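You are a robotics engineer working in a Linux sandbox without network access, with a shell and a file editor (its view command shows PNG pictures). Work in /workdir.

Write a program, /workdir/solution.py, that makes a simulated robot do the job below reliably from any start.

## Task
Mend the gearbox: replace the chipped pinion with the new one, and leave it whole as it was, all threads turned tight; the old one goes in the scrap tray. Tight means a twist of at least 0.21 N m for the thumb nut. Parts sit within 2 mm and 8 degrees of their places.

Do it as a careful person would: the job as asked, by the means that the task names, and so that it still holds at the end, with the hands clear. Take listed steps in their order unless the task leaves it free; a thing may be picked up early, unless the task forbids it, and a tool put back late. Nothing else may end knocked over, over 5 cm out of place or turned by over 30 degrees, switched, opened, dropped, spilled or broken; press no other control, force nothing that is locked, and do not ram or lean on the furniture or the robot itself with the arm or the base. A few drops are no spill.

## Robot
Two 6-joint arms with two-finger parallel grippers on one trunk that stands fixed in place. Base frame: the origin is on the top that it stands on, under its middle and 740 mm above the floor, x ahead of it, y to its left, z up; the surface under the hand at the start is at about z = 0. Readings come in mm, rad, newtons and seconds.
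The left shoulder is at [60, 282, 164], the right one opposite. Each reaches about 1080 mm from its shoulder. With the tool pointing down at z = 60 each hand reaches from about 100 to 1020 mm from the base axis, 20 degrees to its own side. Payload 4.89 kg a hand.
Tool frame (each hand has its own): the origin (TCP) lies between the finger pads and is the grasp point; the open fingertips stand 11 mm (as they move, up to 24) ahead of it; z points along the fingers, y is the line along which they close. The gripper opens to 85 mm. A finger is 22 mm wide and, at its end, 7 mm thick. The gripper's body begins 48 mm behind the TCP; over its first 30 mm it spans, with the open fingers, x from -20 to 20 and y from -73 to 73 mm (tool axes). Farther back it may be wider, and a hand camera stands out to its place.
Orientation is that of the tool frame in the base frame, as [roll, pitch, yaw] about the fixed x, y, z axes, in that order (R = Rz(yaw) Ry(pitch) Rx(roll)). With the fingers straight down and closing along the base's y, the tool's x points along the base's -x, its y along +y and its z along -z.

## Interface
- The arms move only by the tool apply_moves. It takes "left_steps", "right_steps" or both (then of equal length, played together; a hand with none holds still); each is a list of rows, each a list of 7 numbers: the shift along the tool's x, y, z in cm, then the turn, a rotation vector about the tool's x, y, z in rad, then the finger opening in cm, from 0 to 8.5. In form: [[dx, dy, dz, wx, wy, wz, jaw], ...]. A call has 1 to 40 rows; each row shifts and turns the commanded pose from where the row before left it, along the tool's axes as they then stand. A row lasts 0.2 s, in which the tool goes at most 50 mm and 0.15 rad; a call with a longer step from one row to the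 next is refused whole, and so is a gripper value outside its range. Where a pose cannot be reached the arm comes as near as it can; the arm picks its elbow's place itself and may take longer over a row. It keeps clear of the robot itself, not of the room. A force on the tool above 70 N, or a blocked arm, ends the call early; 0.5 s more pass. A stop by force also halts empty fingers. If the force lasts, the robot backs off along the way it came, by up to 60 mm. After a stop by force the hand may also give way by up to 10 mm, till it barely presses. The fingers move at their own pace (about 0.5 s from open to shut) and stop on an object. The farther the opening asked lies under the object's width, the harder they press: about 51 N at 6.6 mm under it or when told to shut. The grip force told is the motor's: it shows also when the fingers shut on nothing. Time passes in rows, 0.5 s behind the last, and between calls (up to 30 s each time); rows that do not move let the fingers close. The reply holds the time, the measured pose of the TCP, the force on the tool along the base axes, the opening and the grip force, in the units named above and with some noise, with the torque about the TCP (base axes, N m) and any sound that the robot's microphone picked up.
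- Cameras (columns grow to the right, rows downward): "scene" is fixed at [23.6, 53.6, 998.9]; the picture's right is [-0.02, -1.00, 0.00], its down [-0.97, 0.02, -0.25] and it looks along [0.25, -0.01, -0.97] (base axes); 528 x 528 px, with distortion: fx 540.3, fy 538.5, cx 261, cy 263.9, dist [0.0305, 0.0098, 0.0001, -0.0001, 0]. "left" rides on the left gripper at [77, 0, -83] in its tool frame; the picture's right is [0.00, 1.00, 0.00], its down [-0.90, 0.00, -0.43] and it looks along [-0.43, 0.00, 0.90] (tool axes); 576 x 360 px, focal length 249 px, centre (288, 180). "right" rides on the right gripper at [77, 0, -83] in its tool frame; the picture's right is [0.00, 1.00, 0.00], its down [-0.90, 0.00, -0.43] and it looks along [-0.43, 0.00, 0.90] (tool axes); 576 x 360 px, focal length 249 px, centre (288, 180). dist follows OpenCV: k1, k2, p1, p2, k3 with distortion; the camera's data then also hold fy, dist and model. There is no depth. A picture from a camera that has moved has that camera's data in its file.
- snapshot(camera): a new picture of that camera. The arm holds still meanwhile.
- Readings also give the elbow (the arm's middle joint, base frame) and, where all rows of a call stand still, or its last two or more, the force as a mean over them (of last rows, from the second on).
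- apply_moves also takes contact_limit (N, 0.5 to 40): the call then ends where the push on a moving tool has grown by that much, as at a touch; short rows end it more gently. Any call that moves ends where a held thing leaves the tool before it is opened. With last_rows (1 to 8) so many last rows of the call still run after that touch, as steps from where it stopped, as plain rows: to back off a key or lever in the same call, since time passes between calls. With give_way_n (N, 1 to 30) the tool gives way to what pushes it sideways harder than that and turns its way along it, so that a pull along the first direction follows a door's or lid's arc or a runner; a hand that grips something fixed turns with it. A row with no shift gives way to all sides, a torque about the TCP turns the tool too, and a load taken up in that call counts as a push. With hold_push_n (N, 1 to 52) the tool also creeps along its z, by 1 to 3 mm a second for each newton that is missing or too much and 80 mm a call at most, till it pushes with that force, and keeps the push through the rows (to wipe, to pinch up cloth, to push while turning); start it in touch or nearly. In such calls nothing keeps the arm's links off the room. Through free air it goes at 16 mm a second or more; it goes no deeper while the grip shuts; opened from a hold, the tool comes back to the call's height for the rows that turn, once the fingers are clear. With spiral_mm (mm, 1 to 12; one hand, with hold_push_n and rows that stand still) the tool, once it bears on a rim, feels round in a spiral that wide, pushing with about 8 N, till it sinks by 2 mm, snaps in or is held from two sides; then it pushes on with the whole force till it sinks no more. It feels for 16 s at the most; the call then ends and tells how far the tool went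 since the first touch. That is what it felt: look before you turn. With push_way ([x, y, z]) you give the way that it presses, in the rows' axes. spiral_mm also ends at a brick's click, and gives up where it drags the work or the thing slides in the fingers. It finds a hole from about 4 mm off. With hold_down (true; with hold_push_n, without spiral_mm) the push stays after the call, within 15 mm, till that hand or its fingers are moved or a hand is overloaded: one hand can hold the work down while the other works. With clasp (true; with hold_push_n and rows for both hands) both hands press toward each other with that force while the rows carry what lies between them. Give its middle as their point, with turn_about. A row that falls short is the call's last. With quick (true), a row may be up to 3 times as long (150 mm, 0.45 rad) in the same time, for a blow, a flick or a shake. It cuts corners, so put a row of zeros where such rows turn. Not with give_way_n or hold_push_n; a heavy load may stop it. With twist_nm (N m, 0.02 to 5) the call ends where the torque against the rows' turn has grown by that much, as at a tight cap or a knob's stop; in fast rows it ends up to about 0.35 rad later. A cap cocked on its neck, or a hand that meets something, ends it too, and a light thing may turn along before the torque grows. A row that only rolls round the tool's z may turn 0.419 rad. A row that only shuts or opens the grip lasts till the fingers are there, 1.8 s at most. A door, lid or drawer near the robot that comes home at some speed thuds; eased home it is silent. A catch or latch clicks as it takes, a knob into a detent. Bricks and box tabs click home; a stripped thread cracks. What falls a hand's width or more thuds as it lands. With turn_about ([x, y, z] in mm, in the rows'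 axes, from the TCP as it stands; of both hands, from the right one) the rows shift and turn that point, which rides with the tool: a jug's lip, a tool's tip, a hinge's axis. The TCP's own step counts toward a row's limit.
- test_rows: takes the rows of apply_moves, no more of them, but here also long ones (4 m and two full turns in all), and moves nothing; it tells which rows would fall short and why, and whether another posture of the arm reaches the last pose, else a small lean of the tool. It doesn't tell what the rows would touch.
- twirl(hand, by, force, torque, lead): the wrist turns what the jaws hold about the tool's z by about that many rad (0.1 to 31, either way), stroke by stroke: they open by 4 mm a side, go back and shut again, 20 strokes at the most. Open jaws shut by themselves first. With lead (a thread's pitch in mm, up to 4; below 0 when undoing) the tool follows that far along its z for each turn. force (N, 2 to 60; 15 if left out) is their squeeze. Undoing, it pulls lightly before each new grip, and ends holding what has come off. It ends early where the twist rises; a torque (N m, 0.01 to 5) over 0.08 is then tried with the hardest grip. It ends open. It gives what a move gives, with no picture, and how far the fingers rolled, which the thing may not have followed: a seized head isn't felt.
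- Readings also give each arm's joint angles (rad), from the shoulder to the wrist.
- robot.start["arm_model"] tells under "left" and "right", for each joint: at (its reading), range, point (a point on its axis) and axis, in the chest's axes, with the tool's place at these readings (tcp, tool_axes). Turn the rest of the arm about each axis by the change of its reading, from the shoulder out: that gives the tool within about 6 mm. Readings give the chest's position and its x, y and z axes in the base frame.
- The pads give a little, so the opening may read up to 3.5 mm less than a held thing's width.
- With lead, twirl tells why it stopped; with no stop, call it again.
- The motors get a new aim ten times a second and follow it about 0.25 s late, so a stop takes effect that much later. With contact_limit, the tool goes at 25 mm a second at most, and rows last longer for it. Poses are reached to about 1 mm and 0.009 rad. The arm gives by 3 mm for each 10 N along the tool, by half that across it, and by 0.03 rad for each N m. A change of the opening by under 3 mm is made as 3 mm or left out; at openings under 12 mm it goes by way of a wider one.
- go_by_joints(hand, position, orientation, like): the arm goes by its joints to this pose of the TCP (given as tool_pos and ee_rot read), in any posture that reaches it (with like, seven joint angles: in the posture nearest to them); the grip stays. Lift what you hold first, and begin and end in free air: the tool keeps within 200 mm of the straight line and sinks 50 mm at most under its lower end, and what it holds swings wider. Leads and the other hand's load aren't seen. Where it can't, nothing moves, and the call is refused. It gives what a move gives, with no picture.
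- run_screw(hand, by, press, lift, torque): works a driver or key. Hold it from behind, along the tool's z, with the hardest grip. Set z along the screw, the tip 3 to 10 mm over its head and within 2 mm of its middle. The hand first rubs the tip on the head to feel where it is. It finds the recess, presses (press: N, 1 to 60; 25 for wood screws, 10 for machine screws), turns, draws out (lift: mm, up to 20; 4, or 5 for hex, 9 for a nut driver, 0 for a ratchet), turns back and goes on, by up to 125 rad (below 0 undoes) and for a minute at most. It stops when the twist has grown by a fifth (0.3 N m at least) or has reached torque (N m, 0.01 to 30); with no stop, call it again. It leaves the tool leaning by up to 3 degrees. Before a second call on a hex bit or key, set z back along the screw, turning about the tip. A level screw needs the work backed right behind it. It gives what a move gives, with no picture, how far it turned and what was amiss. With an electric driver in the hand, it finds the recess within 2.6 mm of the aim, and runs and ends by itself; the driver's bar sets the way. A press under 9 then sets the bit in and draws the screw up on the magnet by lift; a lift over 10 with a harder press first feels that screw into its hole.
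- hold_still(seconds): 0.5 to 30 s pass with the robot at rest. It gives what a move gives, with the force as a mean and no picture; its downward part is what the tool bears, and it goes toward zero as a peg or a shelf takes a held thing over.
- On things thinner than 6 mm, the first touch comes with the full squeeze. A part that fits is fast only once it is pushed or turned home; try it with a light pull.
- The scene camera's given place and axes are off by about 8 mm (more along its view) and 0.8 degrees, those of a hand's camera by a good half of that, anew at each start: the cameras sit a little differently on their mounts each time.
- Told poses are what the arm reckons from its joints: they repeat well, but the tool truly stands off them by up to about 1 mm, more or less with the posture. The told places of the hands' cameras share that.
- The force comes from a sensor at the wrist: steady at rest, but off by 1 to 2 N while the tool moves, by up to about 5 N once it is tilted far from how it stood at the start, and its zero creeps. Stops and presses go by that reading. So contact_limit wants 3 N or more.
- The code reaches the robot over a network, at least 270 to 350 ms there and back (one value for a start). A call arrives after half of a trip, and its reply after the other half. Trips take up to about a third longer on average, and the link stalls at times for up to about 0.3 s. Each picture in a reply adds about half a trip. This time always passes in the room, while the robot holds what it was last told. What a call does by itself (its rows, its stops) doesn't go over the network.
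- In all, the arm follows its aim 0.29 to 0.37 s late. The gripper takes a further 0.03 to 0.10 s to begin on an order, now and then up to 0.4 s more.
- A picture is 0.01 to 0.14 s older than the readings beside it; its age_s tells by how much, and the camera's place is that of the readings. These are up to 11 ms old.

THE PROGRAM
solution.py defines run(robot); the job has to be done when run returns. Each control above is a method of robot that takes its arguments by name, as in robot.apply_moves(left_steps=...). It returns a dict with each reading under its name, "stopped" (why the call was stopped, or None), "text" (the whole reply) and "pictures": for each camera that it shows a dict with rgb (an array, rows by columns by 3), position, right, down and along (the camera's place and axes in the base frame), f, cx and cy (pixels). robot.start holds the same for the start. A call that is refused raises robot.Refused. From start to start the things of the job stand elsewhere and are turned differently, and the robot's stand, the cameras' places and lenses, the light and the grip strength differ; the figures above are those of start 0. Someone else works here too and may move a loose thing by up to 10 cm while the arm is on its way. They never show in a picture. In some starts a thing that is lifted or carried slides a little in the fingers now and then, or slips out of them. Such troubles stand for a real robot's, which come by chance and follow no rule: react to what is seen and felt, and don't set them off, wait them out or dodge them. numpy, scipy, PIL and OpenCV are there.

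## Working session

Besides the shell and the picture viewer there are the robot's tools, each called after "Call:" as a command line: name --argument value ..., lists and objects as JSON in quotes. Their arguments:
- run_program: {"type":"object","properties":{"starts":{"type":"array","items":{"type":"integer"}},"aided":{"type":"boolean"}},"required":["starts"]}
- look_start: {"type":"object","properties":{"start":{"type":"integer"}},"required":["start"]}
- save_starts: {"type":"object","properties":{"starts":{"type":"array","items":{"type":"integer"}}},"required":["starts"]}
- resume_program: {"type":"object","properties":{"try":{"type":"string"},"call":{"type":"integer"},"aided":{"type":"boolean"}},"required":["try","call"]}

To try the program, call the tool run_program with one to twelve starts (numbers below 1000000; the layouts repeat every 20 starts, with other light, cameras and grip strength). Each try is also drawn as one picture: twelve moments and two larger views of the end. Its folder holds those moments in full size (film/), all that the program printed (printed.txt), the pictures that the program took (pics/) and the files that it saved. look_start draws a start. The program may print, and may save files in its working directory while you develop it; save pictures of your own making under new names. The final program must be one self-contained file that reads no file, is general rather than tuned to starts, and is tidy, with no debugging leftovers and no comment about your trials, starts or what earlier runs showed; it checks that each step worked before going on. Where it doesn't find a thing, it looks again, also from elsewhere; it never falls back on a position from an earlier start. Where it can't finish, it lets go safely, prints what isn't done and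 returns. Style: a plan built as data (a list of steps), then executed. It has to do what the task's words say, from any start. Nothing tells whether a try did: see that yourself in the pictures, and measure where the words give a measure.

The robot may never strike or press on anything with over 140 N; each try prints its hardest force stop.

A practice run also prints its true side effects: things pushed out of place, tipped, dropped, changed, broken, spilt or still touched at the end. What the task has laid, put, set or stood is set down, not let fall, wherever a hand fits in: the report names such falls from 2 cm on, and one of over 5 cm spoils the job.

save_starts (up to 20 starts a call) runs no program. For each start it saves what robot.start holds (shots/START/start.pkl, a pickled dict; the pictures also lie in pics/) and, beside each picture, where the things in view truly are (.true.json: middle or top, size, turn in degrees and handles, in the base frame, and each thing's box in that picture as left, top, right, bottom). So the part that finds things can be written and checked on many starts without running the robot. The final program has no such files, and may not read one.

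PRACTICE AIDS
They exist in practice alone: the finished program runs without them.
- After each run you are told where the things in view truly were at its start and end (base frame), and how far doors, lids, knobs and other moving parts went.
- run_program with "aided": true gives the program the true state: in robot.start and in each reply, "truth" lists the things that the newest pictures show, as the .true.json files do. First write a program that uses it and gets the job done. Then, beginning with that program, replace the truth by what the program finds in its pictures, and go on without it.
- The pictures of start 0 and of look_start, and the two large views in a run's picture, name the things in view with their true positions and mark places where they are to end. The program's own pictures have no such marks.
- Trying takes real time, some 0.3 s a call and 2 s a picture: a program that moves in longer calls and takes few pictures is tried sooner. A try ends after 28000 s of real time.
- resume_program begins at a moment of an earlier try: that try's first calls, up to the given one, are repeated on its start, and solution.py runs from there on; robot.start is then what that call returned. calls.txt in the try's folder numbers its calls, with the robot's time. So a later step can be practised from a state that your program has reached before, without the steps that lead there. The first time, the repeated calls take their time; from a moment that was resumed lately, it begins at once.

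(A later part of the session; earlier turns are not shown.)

```bash
cd /workdir/dev; ls; cat build.sh; wc -l src/*; cat src/10_geometry.py src/20_shapes.py
```

```text
base0.py
base1.py
build.sh
dd.py
e1.py
e10.py
e11.py
e12.py
e2.py
e3.py
e4.py
e5.py
e6.py
e7.py
e8.py
e9.py
ed.py
hooks.py
lg.py
main.py
mont.py
s1.py
src
t1.py
t10.py
t2.py
t3.py
t4.py
t5.py
t6.py
t7.py
t8.py
t9.py
t_cal.py
tl.py
x1.py
x2.py
#!/bin/bash
cd /workdir/dev; cat src/*.py > main.py; cat main.py "$@" > ../solution.py; python3 -c "exec(open('/workdir/solution.py').read())"; rm -f log.txt; wc -l main.py
  104 src/10_geometry.py
   76 src/20_shapes.py
  286 src/30_vision.py
  107 src/40_arm.py
   60 src/50_bench.py
  584 src/60_job.py
 1217 total
import itertools
import re
from dataclasses import dataclass, field

import cv2
import numpy as np
from scipy.spatial.transform import Rotation


# ---------------------------------------------------------------------------------------------------------------------
# Geometry. Poses are 4 x 4 matrices; lengths are in mm and angles in degrees unless a name says otherwise.

DOWN = np.diag([-1.0, 1.0, -1.0, 1.0])


def pose(x=0.0, y=0.0, z=0.0, about_x=0.0, about_y=0.0, yaw=0.0):
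    matrix = np.eye(4)
    matrix[:3, :3] = cv2.Rodrigues(np.radians([about_x, about_y, yaw]))[0]
    matrix[:3, 3] = x, y, z
    return matrix


def inverse(matrix):
    return np.linalg.inv(matrix)


def apply(matrix, points):
    return np.asarray(points, float) @ matrix[:3, :3].T + matrix[:3, 3]


def yaw_of(matrix):
    return np.degrees(np.arctan2(matrix[1, 0] - matrix[0, 1], matrix[0, 0] + matrix[1, 1]))


def tilt_of(matrix):
    return np.degrees(np.arccos(np.clip(matrix[2, 2], -1, 1)))


def wrap(angle, period=360.0):
    return (angle + period / 2) % period - period / 2


def heading(angle):
    return np.stack([np.cos(np.radians(angle)), np.sin(np.radians(angle))], -1)


def unit(vectors):
    return vectors / (np.linalg.norm(vectors, axis=-1, keepdims=True) + 1e-9)


def at_height(outline, z):
    return np.c_[outline, np.full(len(outline), float(z))]


def circle(radius, centre=(0, 0), corners=32):
    return heading(np.arange(corners) * 360 / corners) * radius + centre


def rectangle(half_x, half_y, centre=(0, 0)):
    return np.array([[1, -1], [1, 1], [-1, 1], [-1, -1]]) * [half_x, half_y] + np.asarray(centre, float)


def rounded(half_x, half_y, radius):
    return np.vstack([circle(radius, corner, 12) for corner in rectangle(half_x - radius, half_y - radius)])


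def prism(outline, bottom, top):
    return np.vstack([at_height(outline, bottom), at_height(outline, top)])


def repeated(solid, count):
    return [apply(pose(yaw=360 * k / count), solid) for k in range(count)]


def fluted(crest, valley, flutes, bottom, top):
    half = 180 / flutes
    wedge = np.array([[0, 0], heading(-half) * valley, [crest, 0], heading(half) * valley])
    return repeated(prism(wedge, bottom, top), flutes)


def along_outline(corners, lengths, spacing):
    """Evenly spread points on a closed outline, and for each the number of its side."""
    counts = np.maximum(1, np.round(lengths / spacing)).astype(int)
    side = np.repeat(np.arange(len(corners)), counts)
    share = (np.arange(len(side)) - (np.cumsum(counts) - counts)[side] + 0.5) / counts[side]
    return corners[side] + share[:, None] * (np.roll(corners, -1, 0) - corners)[side], side


def fingertip(opening):
    """How far the fingertips stand ahead of the TCP."""
    return np.sqrt(57 ** 2 - (opening / 2 - 6.3) ** 2) - 33


def hand_boxes(opening):
    """The fingers, their links, the body and the camera as (low corner, high corner) in the tool frame."""
    tip, inner = fingertip(opening), opening / 2
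    finger = [((-11.5, inner, tip - 38), (11.5, inner + 8, tip)),
              ((-8, inner, tip - 38), (8, inner + 13, tip - 12)),
              ((-14, inner + 2, tip - 55), (14, inner + 24, tip - 36)),
              ((-20, inner + 4, -80), (20, inner + 32, tip - 50))]
    mirrored = [((lo[0], -hi[1], lo[2]), (hi[0], -lo[1], hi[2])) for lo, hi in finger]
    body = [((-20, -64, -80), (20, 64, -48)), ((-45, -64, -260), (45, 64, -80)), ((20, -25, -125), (102, 25, -70))]
    return np.array(finger + mirrored + body, float)


# ---------------------------------------------------------------------------------------------------------------------
# The things of the job, each in its own frame: the origin in the middle of its foot, z up.

@dataclass
class Rim:
    """An edge on the foot (z = 0) or on a face that looks up, inside which a colour channel reads higher than outside."""
    outline: np.ndarray
    z: float
    channel: str


@dataclass
class Grip:
    """The width between the pads, the TCP's height over the foot, and the hand's yaws that suit."""
    width: float
    height: float
    yaws: range = range(0, 360, 15)

    @property
    def opening(self):
        return self.width + 13


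@dataclass(eq=False)
class Shape:
    channel: str
    period: float
    solids: list
    rims: list = field(default_factory=list)
    grip: Grip = None
    outlined: bool = True
    foot_channel: str = None

    def __post_init__(self):
        corners = np.vstack(self.solids)
        self.height, self.radius = corners[:, 2].max(), np.linalg.norm(corners[:, :2], axis=1).max()
        hull = cv2.convexHull(corners[:, :2].astype(np.float32))[:, 0]
        outline = along_outline(hull, np.linalg.norm(np.roll(hull, -1, 0) - hull, axis=1), 8.0)[0]
        self.cloud = prism(np.vstack([outline, outline / 2, [[0, 0]]]), 0, self.height)


def hole(radius, z, centre=(0, 0), channel='dark'):
    return Rim(circle(radius, centre, 20), z, channel)


def pinion(channel, rims):
    flanks = [[19, -2.1], [22.3, -2], [24.8, -0.8], [24.8, 0.8], [22.3, 2], [19, 2.1]]
    tooth = np.vstack([prism(flanks, 2.5, 12.5), prism([[19, 0], [24.7, 0]], 0, 14)])
    return Shape(channel, 20, [prism(circle(19.3), 0, 14), prism(circle(11), 14, 28), *repeated(tooth, 18)], [*rims, hole(5, 0)],
                 Grip(21.5, 39.5))


PIN_CIRCLE, POST_DISTANCE = 37.5, 95.0
POSTS = [(0, POST_DISTANCE), (0, -POST_DISTANCE)]
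PINION_SEAT, SPIDER_SEAT, BRIDGE_SEAT, NUT_SEAT, KNOB_SEAT = 16.0, 44.0, 66.0, 76.0, 80.0
PIN_TOP, STUD_TOP, SHAFT_TOP, TRAY_FLOOR = 56.0, 90.0, 92.0, 4.0
THREAD_PITCH = 1.25

PLATE = Shape('blue', 180, [prism(rectangle(88.2, 125.2), 0, 16)], [Rim(rectangle(88.2, 125.2), 16, 'blue')], outlined=False)
HOUSING = [*PLATE.solids, prism(circle(75), 0, 34), prism(circle(6), 0, SHAFT_TOP),
           *(prism(circle(11, post), 0, BRIDGE_SEAT) for post in POSTS), *(prism(circle(4, post), 0, STUD_TOP) for post in POSTS)]
PIN = [prism(circle(11), 0, SPIDER_SEAT - PINION_SEAT), prism(circle(4.5), 0, PIN_TOP - PINION_SEAT)]
KNOB = Shape('yellow', 22.5, [prism(circle(11), 0, 12.5), *fluted(20.9, 19.5, 16, 12.5, 28)], [hole(2, 28), hole(5, 0)], Grip(41.5, 26))
NUT = Shape('green', 30, [prism(circle(8), 0, 7.4), *fluted(14.9, 14, 12, 7.4, 21)], 
            [hole(4.4, 21), hole(3.8, 0), hole(8, 0, channel='brown')], Grip(29.5, 26), foot_channel='brown')
BRIDGE = Shape('light', 180, [prism(rectangle(15, 110), 0, 10)],
               [Rim(rectangle(15.1, 110.1), 10, 'light'), hole(7.5, 10), *(hole(5.5, 10, post) for post in POSTS)],
               Grip(30, 24.5, range(90, 360, 180)), outlined=False)
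SPIDER = Shape('red', 120, [prism(circle(13.9), 0, 20), *repeated(prism(circle(9.1, (PIN_CIRCLE, 0), 20), 0, 6.5), 3),
                            *repeated(prism(rectangle(12, 4.75, (20, 0)), 0.5, 6), 3)],
               [hole(6.6, 20), hole(6.6, 0)], Grip(28, 31, range(0, 360, 60)))
PINION = pinion('cream', [hole(6.5, 28, channel='yellow'), hole(5, 28, channel='blue')])
CHIPPED = pinion('brown', [hole(5, 28)])
TRAY = Shape('red', 180, [np.vstack([at_height(rounded(59, 49, 7), 0), at_height(rounded(60, 50, 7), 30)])])
```

```bash
cd /workdir/dev; cat src/30_vision.py
```

```text
# ---------------------------------------------------------------------------------------------------------------------
# Vision: shapes are fitted to the edges in the hand camera's pictures.

CHANNELS = {'yellow': (0.3, 0.7, -1.0), 'green': (-0.8, 1.0, -0.2), 'red': (1.0, -1.5, 0.5), 'blue': (-1.0, 0.0, 1.0),
            'brown': (1.0, 0.0, -1.0), 'cream': (1.0, 0.5, -0.8), 'light': (0.3, 0.4, 0.3), 'dark': (-0.3, -0.4, -0.3)}
ON_BENCH = (30, 30, 0, 0, 0, 30)
LEVEL = (30, 30, 10, 0, 0, 30)
ANY_WAY = (10, 10, 10, 15, 15, 30)
ON_AXIS = (0.15, 0.15, 10, 0, 0, 10)
IN_HAND = (0.1, 0.1, 8, 0, 3, 10)


@dataclass
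class Lens:
    """What is learnt about the hand camera: its error on the mount and its colour cast."""
    mount: np.ndarray = field(default_factory=lambda: np.eye(4))
    balance: np.ndarray = field(default_factory=lambda: np.ones(3))


class View:
    def __init__(self, picture, tool, opening, lens):
        self.tool, self.opening, self.lens = tool, opening, lens
        self.told = pose(*picture['position'])
        axes = np.transpose([picture['right'], picture['down'], picture['along']])
        self.told[:3, :3] = Rotation.from_matrix(axes).as_matrix()
        self.focal = np.array([picture['f'], picture.get('fy', picture['f'])])
        self.centre = np.array([picture['cx'], picture['cy']]) - 0.5
        rgb = np.asarray(picture['rgb'], np.float32)
        if picture.get('dist') is not None:
            matrix = np.vstack([np.c_[np.diag(self.focal), self.centre], [0, 0, 1]])
            rgb = cv2.undistort(rgb, matrix, np.array(picture['dist'], float))
        self.rgb = cv2.GaussianBlur(rgb, (0, 0), 0.7)
        self.channels = {}

    @property
    def camera(self):
        return self.told @ self.lens.mount

    def channel(self, name):
        if name not in self.channels:
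            self.channels[name] = self.rgb @ (self.lens.balance * CHANNELS[name]).astype(np.float32)
        return self.channels[name]

    def likeness(self, name):
        """How much each pixel looks like that colour, whatever the light on it."""
        if name in ('light', 'cream'):
            return np.log(np.maximum(self.channel(name), 0) + 10)
        return self.channel(name) / (self.channel('light') + 10)

    def pixels(self, points, camera=None):
        local = apply(inverse(self.camera if camera is None else camera), points)
        return local[..., :2] / np.maximum(local[..., 2:], 1) * self.focal + self.centre

    def sees(self, points):
        """Which points lie in the picture and not behind the fingers."""
        uv = self.pixels(points)
        seen = ((uv > 3) & (uv < np.array(self.rgb.shape[1::-1]) - 4)).all(-1)
        eye = apply(inverse(self.tool), self.camera[:3, 3])
        rays = apply(inverse(self.tool), points) - eye + 1e-9
        for low, high in hand_boxes(self.opening)[:-1]:
            first, second = (low - 0.7 - eye) / rays, (high + 0.7 - eye) / rays
            enter, leave = np.minimum(first, second).max(-1), np.maximum(first, second).min(-1)
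            seen &= (enter > leave) | (enter > 1.03) | (leave < 0)
        return seen


def sample(image, uv):
    uv = uv.astype(np.float32)
    return cv2.remap(image, uv[..., 0], uv[..., 1], cv2.INTER_LINEAR, borderMode=cv2.BORDER_REPLICATE)


def edge_points(corners, uv):
    """Points on a convex outline that the picture shows at uv, with its outward normals there."""
    sides = np.roll(uv, -1, 0) - uv
    normals = unit(sides[:, ::-1] * [1, -1])
    normals *= np.sign(((uv - uv.mean(0)) * normals).sum())
    points, side = along_outline(corners, np.linalg.norm(sides, axis=1), 3.0)
    return points, normals[side], (normals, (uv * normals).sum(1))


def expected_edges(shape, placed, view):
    """The shape's edges that this view should show: (points in the shape's frame, normals in the picture, channel)."""
    edges, hulls = [], []
    if shape.outlined:
        for solid in shape.solids:
            uv = view.pixels(apply(placed, solid))
            order = cv2.convexHull(uv.astype(np.float32), returnPoints=False).ravel()
            hulls.append(edge_points(solid[order], uv[order]))
        points, normals = (np.vstack([hull[k] for hull in hulls]) for k in (0, 1))
        uv, free = view.pixels(apply(placed, points)), np.ones(len(points), bool)
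        for (_, _, (faces, offsets)), gap in itertools.product(hulls, (0.3, 2.0)):
            free &= ((uv + gap * normals) @ faces.T > offsets).any(1)
        foot = (np.arange(len(points)) < len(hulls[0][0])) & bool(shape.foot_channel)
        edges += [(points[own], normals[own], channel)
                  for own, channel in ((free & ~foot, shape.channel), (free & foot, shape.foot_channel))]
    eye = apply(inverse(placed), view.camera[:3, 3])
    for rim in shape.rims:
        if unit(eye - [0, 0, rim.z])[2] * (1 if rim.z else -1) > 0.3:
            corners = at_height(rim.outline, rim.z)
            edges.append((*edge_points(corners, view.pixels(apply(placed, corners)))[:2], rim.channel))
    shown = [view.sees(apply(placed, points)) for points, _, _ in edges]
    return [(points[seen], normals[seen], channel) for (points, normals, channel), seen in zip(edges, shown) if seen.any()]


def match_edges(shape, placed, view, reach):
    """For each expected edge point: the point, the normal, the nearest true edge in the picture, and whether it is one."""
    matches = [(np.zeros((0, 3)), np.zeros((0, 2)), np.zeros((0, 2)), np.zeros(0, bool))]
    steps = np.arange(-reach - 1, reach + 1.1, 0.5)
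    for points, normals, channel in expected_edges(shape, placed, view):
        uv = view.pixels(apply(placed, points))
        profile = sample(view.channel(channel), uv[:, None] + steps[:, None] * normals[:, None])
        fall = profile[:, :-2] - profile[:, 2:]
        before, middle, after = fall[:, :-2], fall[:, 1:-1], fall[:, 2:]
        peaks = np.where((middle >= before) & (middle >= after), np.maximum(middle, 0), 0)
        best = np.arange(len(uv)), np.argmax(np.sqrt(peaks) * np.exp(-0.5 * (steps[2:-2] / reach) ** 2), 1)
        bend = np.minimum(before[best] - 2 * middle[best] + after[best], -1e-6)
        shift = steps[2:-2][best[1]] + 0.25 * np.clip((before[best] - after[best]) / bend, -1, 1)
        sharp = peaks[best] > max(2.5, 0.2 * np.median(peaks[best]))
        matches.append((points, normals, uv + shift[:, None] * normals, sharp))
    return [np.concatenate(column) for column in zip(*matches)]


def solve(misses, values, spreads, scale):
    """Robust Gauss-Newton steps on the values that have a spread; the spread draws each toward zero."""
    values, spreads = np.array(values, float), np.array(spreads, float)
    free = np.flatnonzero(spreads)
    for _ in range(3):
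        miss = misses(values)
        slopes = np.transpose([(misses(values + 0.01 * np.eye(len(values))[k]) - miss) / 0.01 for k in free])
        weighted = slopes.T / (1 + (miss / scale) ** 2)
        pull = 1 / spreads[free] ** 2
        values[free] -= np.linalg.solve(weighted @ slopes + np.diag(pull), weighted @ miss + pull * values[free])
    return values


@dataclass
class Fit:
    placed: np.ndarray
    score: float


def agreement(shape, placed, views):
    """The share of the expected edge points that the pictures bear out."""
    hits = total = 0
    for view in views:
        points, _, found, sharp = match_edges(shape, placed, view, 2)
        hits += np.sum(sharp & (np.linalg.norm(view.pixels(apply(placed, points)) - found, axis=1) < 0.9))
        total += len(points)
    return hits / max(total, 25)


def fit(shape, guess, views, spreads=ON_BENCH, reaches=(8, 5, 3, 2, 2), pivot=None):
    """Shifts and turns the guess, in the pivot's frame and within the spreads, onto the edges in the pictures."""
    if pivot is None:
        pivot = pose(*apply(guess, [0, 0, shape.height / 2]))
    values, relative = np.zeros(6), inverse(pivot) @ guess

    def moved(change):
        return pivot @ pose(*change) @ relative

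    def misses(change):
        placed = moved(change)
        return np.concatenate([((view.pixels(apply(placed, points[sharp])) - found[sharp]) * normals[sharp]).sum(1)
                               for view, (points, normals, found, sharp) in zip(views, matches)])

    for reach in reaches:
        matches = [match_edges(shape, moved(values), view, reach) for view in views]
        values = solve(misses, values, spreads, scale=reach / 4)
    return Fit(moved(values), agreement(shape, moved(values), views))


def calibrate(views, frame, members):
    """Finds the camera's error on its mount and the gearbox's frame together, from views at several yaws."""
    lens, values = views[0].lens, np.zeros(9)

    def placed(change):
        return frame @ pose(change[6], change[7], yaw=change[8])

    def misses(change):
        mount, box = pose(*change[:6]), placed(change)
        return np.concatenate([((view.pixels(apply(box @ seat, points[sharp]), view.told @ mount) - found[sharp])
                                * normals[sharp]).sum(1) for view, seat, (points, normals, found, sharp) in matches])

    for reach in (20, 14, 9, 5, 3, 2, 2):
        matches = [(view, seat, match_edges(shape, placed(values) @ seat, view, reach))
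                   for view in views for shape, seat in members]
        values = solve(misses, values, (6, 6, 9, 1, 1, 1, 20, 20, 10), scale=reach / 4)
        lens.mount = pose(*values[:6])
    return placed(values)


def best_fit(shape, guess, views, spreads=ON_BENCH, reaches=(8, 5, 3, 2, 2)):
    """As fit, for any turn of a toothed or fluted thing; of equal turns it gives the one nearest to the guess."""
    shares = (0, 0.25, -0.25, 0.5) if shape.period <= 30 else (0,)
    best = max((fit(shape, guess @ pose(yaw=share * shape.period), views, spreads, reaches) for share in shares),
               key=lambda result: result.score)
    turned = yaw_of(inverse(guess) @ best.placed)
    return Fit(best.placed @ pose(yaw=wrap(turned, shape.period) - turned), best.score)


def draw_solids(canvas, solids, to_pixels, value):
    for solid in solids:
        hull = cv2.convexHull(np.round(np.clip(to_pixels(solid), -2000, 2000) * 8).astype(np.int32))
        cv2.fillConvexPoly(canvas, hull, value, shift=3)
    return canvas


def disc(radius):
    return cv2.getStructuringElement(cv2.MORPH_ELLIPSE, (2 * radius + 1, 2 * radius + 1))


def likely_places(shape, views, near, span, levels=(0,), count=5):
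    """Where within the span a patch of the shape's colour and outline stands out from what is round it, best first."""
    cell, half = 2.5, int(shape.radius / 2.5) + 7
    steps = np.arange(-span, span + 1, cell)
    yaws = [0.0] if shape.period <= 30 else np.arange(0, min(shape.period, 180), min(10, 400 / shape.radius))
    best, where = np.zeros((len(steps),) * 2, np.float32), np.zeros((len(steps), len(steps), 2))
    for z in levels:
        grid = np.stack(np.broadcast_arrays(near[0] + steps, near[1] + steps[:, None], z + 0.6 * shape.height), -1)
        shown = [view.sees(grid).astype(np.float32) / len(views) for view in views]
        image = sum(sample(view.likeness(shape.channel), view.pixels(grid)) * seen for view, seen in zip(views, shown))
        for yaw in yaws:
            inside = draw_solids(np.zeros((2 * half + 1,) * 2, np.float32), shape.solids,
                                 lambda solid: apply(pose(yaw=yaw), solid)[:, :2] / cell + half, 1.0)
            around = cv2.dilate(inside, disc(6)) - cv2.dilate(inside, disc(2))
            (inner, within), (outer, beside) = ([cv2.filter2D(layer, -1, mask / mask.sum(), borderType=cv2.BORDER_CONSTANT)
                                                 for layer in (image, sum(shown))] for mask in (inside, around))
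            contrast = (inner / (within + 0.01) - outer / (beside + 0.01)) * np.sqrt(np.maximum(within * beside, 0))
            where[contrast > best] = z, yaw
            best = np.maximum(best, contrast)
    peaks = np.argwhere((best == cv2.dilate(best, disc(8))) & (best > max(0.08, 0.25 * best.max())))
    peaks = sorted(map(tuple, peaks), key=lambda peak: -best[peak])[:count]
    return [pose(near[0] + steps[column], near[1] + steps[row], where[row, column, 0], yaw=where[row, column, 1])
            for row, column in peaks]


def attitudes(shape):
    """Turns about the middle, spread over all the ways that the shape may lie."""
    if shape is BRIDGE:
        return [pose(about_x=slope) @ pose(about_y=roll) for slope in (0, 12, -12, 24, -24) for roll in (0, 25, -25)]
    rings = {0: 1, 25: 6, 50: 10, 90: 12, 133: 10, 155: 6, 180: 1}
    spins = (0, 30, 60, 90) if shape is SPIDER else (0,)
    return [pose(yaw=way) @ pose(about_y=tilt) @ pose(yaw=spin - way) for tilt, count in rings.items()
            for way in np.arange(count) * 360 / count for spin in spins]


def fits_any_way(shape, guess, views):
    """The best few fits near the guess, whichever way up the thing lies."""
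    middle = pose(z=0.6 * shape.height)
    results = [Fit(guess @ middle @ turn @ inverse(middle), 0) for turn in attitudes(shape)]
    for reaches, kept in (((7, 4), 12), ((4, 3, 2), 6)):
        results = [fit(shape, result.placed, views, ANY_WAY, reaches) for result in results]
        results = sorted(results, key=lambda result: -result.score)[:kept]
    return [best_fit(shape, result.placed, views, ANY_WAY, (3, 2, 2)) for result in results]


def bare_bench(view):
    """The pixels that show grey, smooth and not paper-bright."""
    light = view.channel('light')
    colour = np.max([np.abs(view.channel(name)) for name in ('red', 'green', 'blue')], 0)
    slope = cv2.morphologyEx(cv2.GaussianBlur(np.log(light + 15), (0, 0), 0.8), cv2.MORPH_GRADIENT, disc(1))
    smooth = ((colour < 0.15 * light + 4) & (slope < 0.14)).astype(np.uint8)
    count, labels, stats, _ = cv2.connectedComponentsWithStats(smooth, connectivity=4)
    large = [k for k in range(1, count) if stats[k, cv2.CC_STAT_AREA] > 4000]
    level = np.median(light[smooth > 0])
    bare = np.isin(labels, [k for k in large if np.median(light[labels == k]) < 1.7 * level])
    return cv2.morphologyEx(bare.astype(np.uint8), cv2.MORPH_CLOSE, disc(2))


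def colour_balance(views):
    rgb = np.concatenate([view.rgb[:len(view.rgb) // 2:4, ::4].reshape(-1, 3) for view in views])
    cast = np.median(rgb / (rgb.mean(1, keepdims=True) + 1), 0)
    return cast.mean() / cast


def gearbox_in(view, near):
    """The gearbox's frame, roughly: where a knob stands midway between two nuts."""
    for knob in likely_places(KNOB, [view], near, 400, [KNOB_SEAT]):
        nuts = [nut[:2, 3] for nut in likely_places(NUT, [view], knob[:2, 3], 130, [NUT_SEAT])]
        for first, second in itertools.combinations(nuts, 2):
            (x, y), middle = first - second, (first + second) / 2
            if abs(np.hypot(x, y) - 2 * POST_DISTANCE) < 15 and np.linalg.norm(middle - knob[:2, 3]) < 15:
                return pose(*middle, yaw=wrap(np.degrees(np.arctan2(y, x)) - 90, 180))
    return None
```

```bash
cd /workdir/dev; cat src/40_arm.py src/50_bench.py
```

```text
# ---------------------------------------------------------------------------------------------------------------------
# Motion.

WRIST_RANGE, WRIST_CENTRE = 166.0, (0, 0, -242)
UPPER_ARM, FOREARM, WRIST_LINKS = 425.0, 392.0, (127.0, 100.0)
LINK_SKIN = 58 * np.vstack([at_height(circle(1, corners=8), 0), at_height(circle(0.71, corners=8), -0.71), [0, 0, -1]])
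GIVE = np.array([0.15, 0.15, 0.3])
STILL = None


class Trouble(Exception):
    """A step did not work out; it may be tried again."""


def hand_at(x, y, z, yaw=0.0):
    return pose(x, y, z, yaw=yaw) @ DOWN


def raised(tool, by):
    return pose(z=by) @ tool


class Arm:
    def __init__(self, robot, hand):
        self.robot, self.hand = robot, hand
        self.sounds = []
        self.read(robot.start)
        self.jaw = min(self.opening, 85.0)
        model = robot.start['arm_model'][hand]
        joints = np.array(model['point']) + robot.start['chest position']
        self.shoulder, self.base = joints[0], joints[0, :2]
        x, y = joints[-1, :2] - self.base
        self.offset = np.hypot(x, y) * np.sin(model['at'][0] * model['axis'][0][2] - np.arctan2(y, x))

    def read(self, reply):
        def reading(name):
            return reply[f'{self.hand}_{name}']
        self.tool = pose(*reading('tool_pos'))
        self.tool[:3, :3] = Rotation.from_euler('xyz', reading('ee_rot')).as_matrix()
        self.force = np.array(reply.get(f'{self.hand}_mean force', reading('force')), float)
        self.opening, self.squeeze = reading('gripper_width'), reading('finger_force')
        self.stopped, self.text = reply.get('stopped') or '', reply['text']
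        self.sounds += re.findall(r'heard: (.*)', self.text)
        self.aim = pose(*(-self.force * GIVE if np.linalg.norm(self.force) > 3 else np.zeros(3))) @ self.tool

    def swing(self, tool):
        """How far the whole arm is swung about its base with the tool there."""
        x, y = apply(tool, WRIST_CENTRE)[:2] - self.base
        return np.degrees(np.arctan2(y, x) + np.arcsin(np.clip(self.offset / np.hypot(x, y), -1, 1)))

    def wrist(self, tool):
        """The last joint's angle with the tool there."""
        return wrap(yaw_of(tool @ DOWN) - self.swing(tool))

    def links(self, tool):
        """Points on the underside of the wrist and the forearm with the tool there."""
        third, across = apply(tool, WRIST_CENTRE), np.append(heading(self.swing(tool) + 90), 0)
        second = third + WRIST_LINKS[1] * unit(np.cross(across, tool[:3, 2]))
        first = second + WRIST_LINKS[0] * across
        span = first - self.shoulder
        along = min(UPPER_ARM, (UPPER_ARM ** 2 - FOREARM ** 2 + span @ span) / (2 * np.linalg.norm(span)))
        elbow = self.shoulder + along * unit(span) + np.sqrt(UPPER_ARM ** 2 - along ** 2) * unit(np.cross(span, across))
        axis = np.vstack([np.linspace(third, second, 4), np.linspace(second, first, 5), np.linspace(first, elbow, 10)])
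        return (axis[:, None] + LINK_SKIN).reshape(-1, 3)

    def between(self, start, goal, step, turn=7.5):
        """Poses on the straight way to the goal; the wrist keeps within its range."""
        def numbers(tool):
            yaw = self.wrist(tool) + self.swing(tool)
            lean = Rotation.from_matrix((pose(yaw=-yaw) @ tool @ DOWN)[:3, :3]).as_rotvec(degrees=True)
            return np.array([*tool[:3, 3], *lean[:2], yaw])
        first, change = numbers(start), numbers(goal) - numbers(start)
        count = int(np.ceil(max(np.linalg.norm(change[:3]) / step, np.linalg.norm(change[3:]) / turn, 1e-3)))
        stops = [first + change * k / count for k in range(1, count + 1)]
        return [pose(x, y, z, yaw=yaw) @ pose(about_x=a, about_y=b) @ DOWN for x, y, z, a, b, yaw in stops]

    def row(self, shift=(0, 0, 0), turn=(0, 0, 0)):
        return [*(float(v) / 10 for v in shift), *(float(v) for v in np.radians(turn)), float(self.jaw) / 10]

    def rows(self, waypoints, step, turn=7.5):
        rows, here = [], self.aim
        for goal in waypoints:
            for there in [here] if goal is STILL else self.between(here, goal, step, turn):
                change = inverse(here) @ there
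                rows.append(self.row(change[:3, 3], Rotation.from_matrix(change[:3, :3]).as_rotvec(degrees=True)))
                here = there
        return rows

    def call(self, control, **arguments):
        self.read(getattr(self.robot, control)(**arguments))

    def play(self, rows, **options):
        """Runs the rows; True if they ran to their end."""
        for first in range(0, len(rows), 40):
            self.call('apply_moves', **{f'{self.hand}_steps': rows[first:first + 40]}, **options)
            if self.stopped or 'out of reach' in self.text:
                return False
        return True

    def move(self, waypoints, step=40.0, **options):
        return self.play(self.rows(waypoints, step), **options)

    def reaches(self, waypoints):
        rows = self.rows([point for point in waypoints if point is not STILL], step=120.0, turn=45.0)[:40]
        return 'fall short' not in self.robot.test_rows(**{f'{self.hand}_steps': rows})['text']


# ---------------------------------------------------------------------------------------------------------------------
# A map of the bench: where it is bare, and how high things stand on it.

def hand_cloud(opening):
    """Points that fill the lower part of the hand, in the tool frame."""
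    grids = []
    for low, high in hand_boxes(opening):
        axes = [np.linspace(a, b, int((b - a) / step) + 2) for a, b, step in zip(low, high, (10, 10, 40))]
        grids.append(np.stack(np.meshgrid(*axes), -1).reshape(-1, 3))
    return np.vstack(grids)


class Bench:
    CELL, CORNER, SIZE = 2.5, np.array([-100.0, -600.0]), (560, 380)
    TALLEST, STEEPEST = 280.0, 2.0

    def __init__(self):
        self.bare = np.zeros(self.SIZE, bool)
        self.clutter = np.zeros(self.SIZE, np.float32)

    def cells(self, points):
        return (points[..., :2] - self.CORNER) / self.CELL

    def read(self, layer, points):
        column, row = np.moveaxis(np.round(self.cells(points)).astype(int), -1, 0)
        return layer[np.clip(row, 0, self.SIZE[0] - 1), np.clip(column, 0, self.SIZE[1] - 1)]

    def learn(self, views, known):
        """What is neither bare nor known counts as clutter that rises away from the robot, as the leaflet does."""
        rows, columns = np.indices(self.SIZE)
        ground = np.dstack([np.dstack([columns, rows]) * self.CELL + self.CORNER, np.zeros(self.SIZE)])
        bare, strange = np.zeros(self.SIZE, np.uint8), np.zeros(self.SIZE, np.uint8)
        for view in views:
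            uv, seen = view.pixels(ground), view.sees(ground)
            explained = cv2.dilate(draw_solids(np.zeros(view.rgb.shape[:2], np.uint8), known, view.pixels, 1), disc(6))
            plain = sample(bare_bench(view), uv) > 0
            bare |= seen & plain
            strange |= seen & ~plain & (sample(explained, uv) == 0)
        own = draw_solids(np.zeros(self.SIZE, np.uint8), known, self.cells, 1)
        self.bare = cv2.morphologyEx(bare | own, cv2.MORPH_CLOSE, disc(2)) > 0
        strange = cv2.morphologyEx(strange * ~self.bare, cv2.MORPH_OPEN, disc(3)) > 0
        depth = np.zeros(self.SIZE[0])
        for column in range(self.SIZE[1]):
            depth = (depth + self.CELL) * (strange[:, column] | (depth > 0) & ~self.bare[:, column])
            self.clutter[:, column] = np.minimum(self.STEEPEST * depth, self.TALLEST)

    def heights(self, solids, margin=0.0):
        layer = np.zeros(self.SIZE, np.float32)
        for solid in sorted(solids, key=lambda solid: solid[:, 2].max()):
            draw_solids(layer, [solid], self.cells, float(solid[:, 2].max()))
        return cv2.dilate(np.maximum(layer, self.clutter), disc(int(margin / self.CELL)))

    def overlap(self, heights, points):
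        """How far the points would have to rise to be above everything."""
        return np.max(self.read(heights, points) - points[:, 2])

    def distances(self, taken):
        return cv2.distanceTransform((~taken).astype(np.uint8), cv2.DIST_L2, 5) * self.CELL
```

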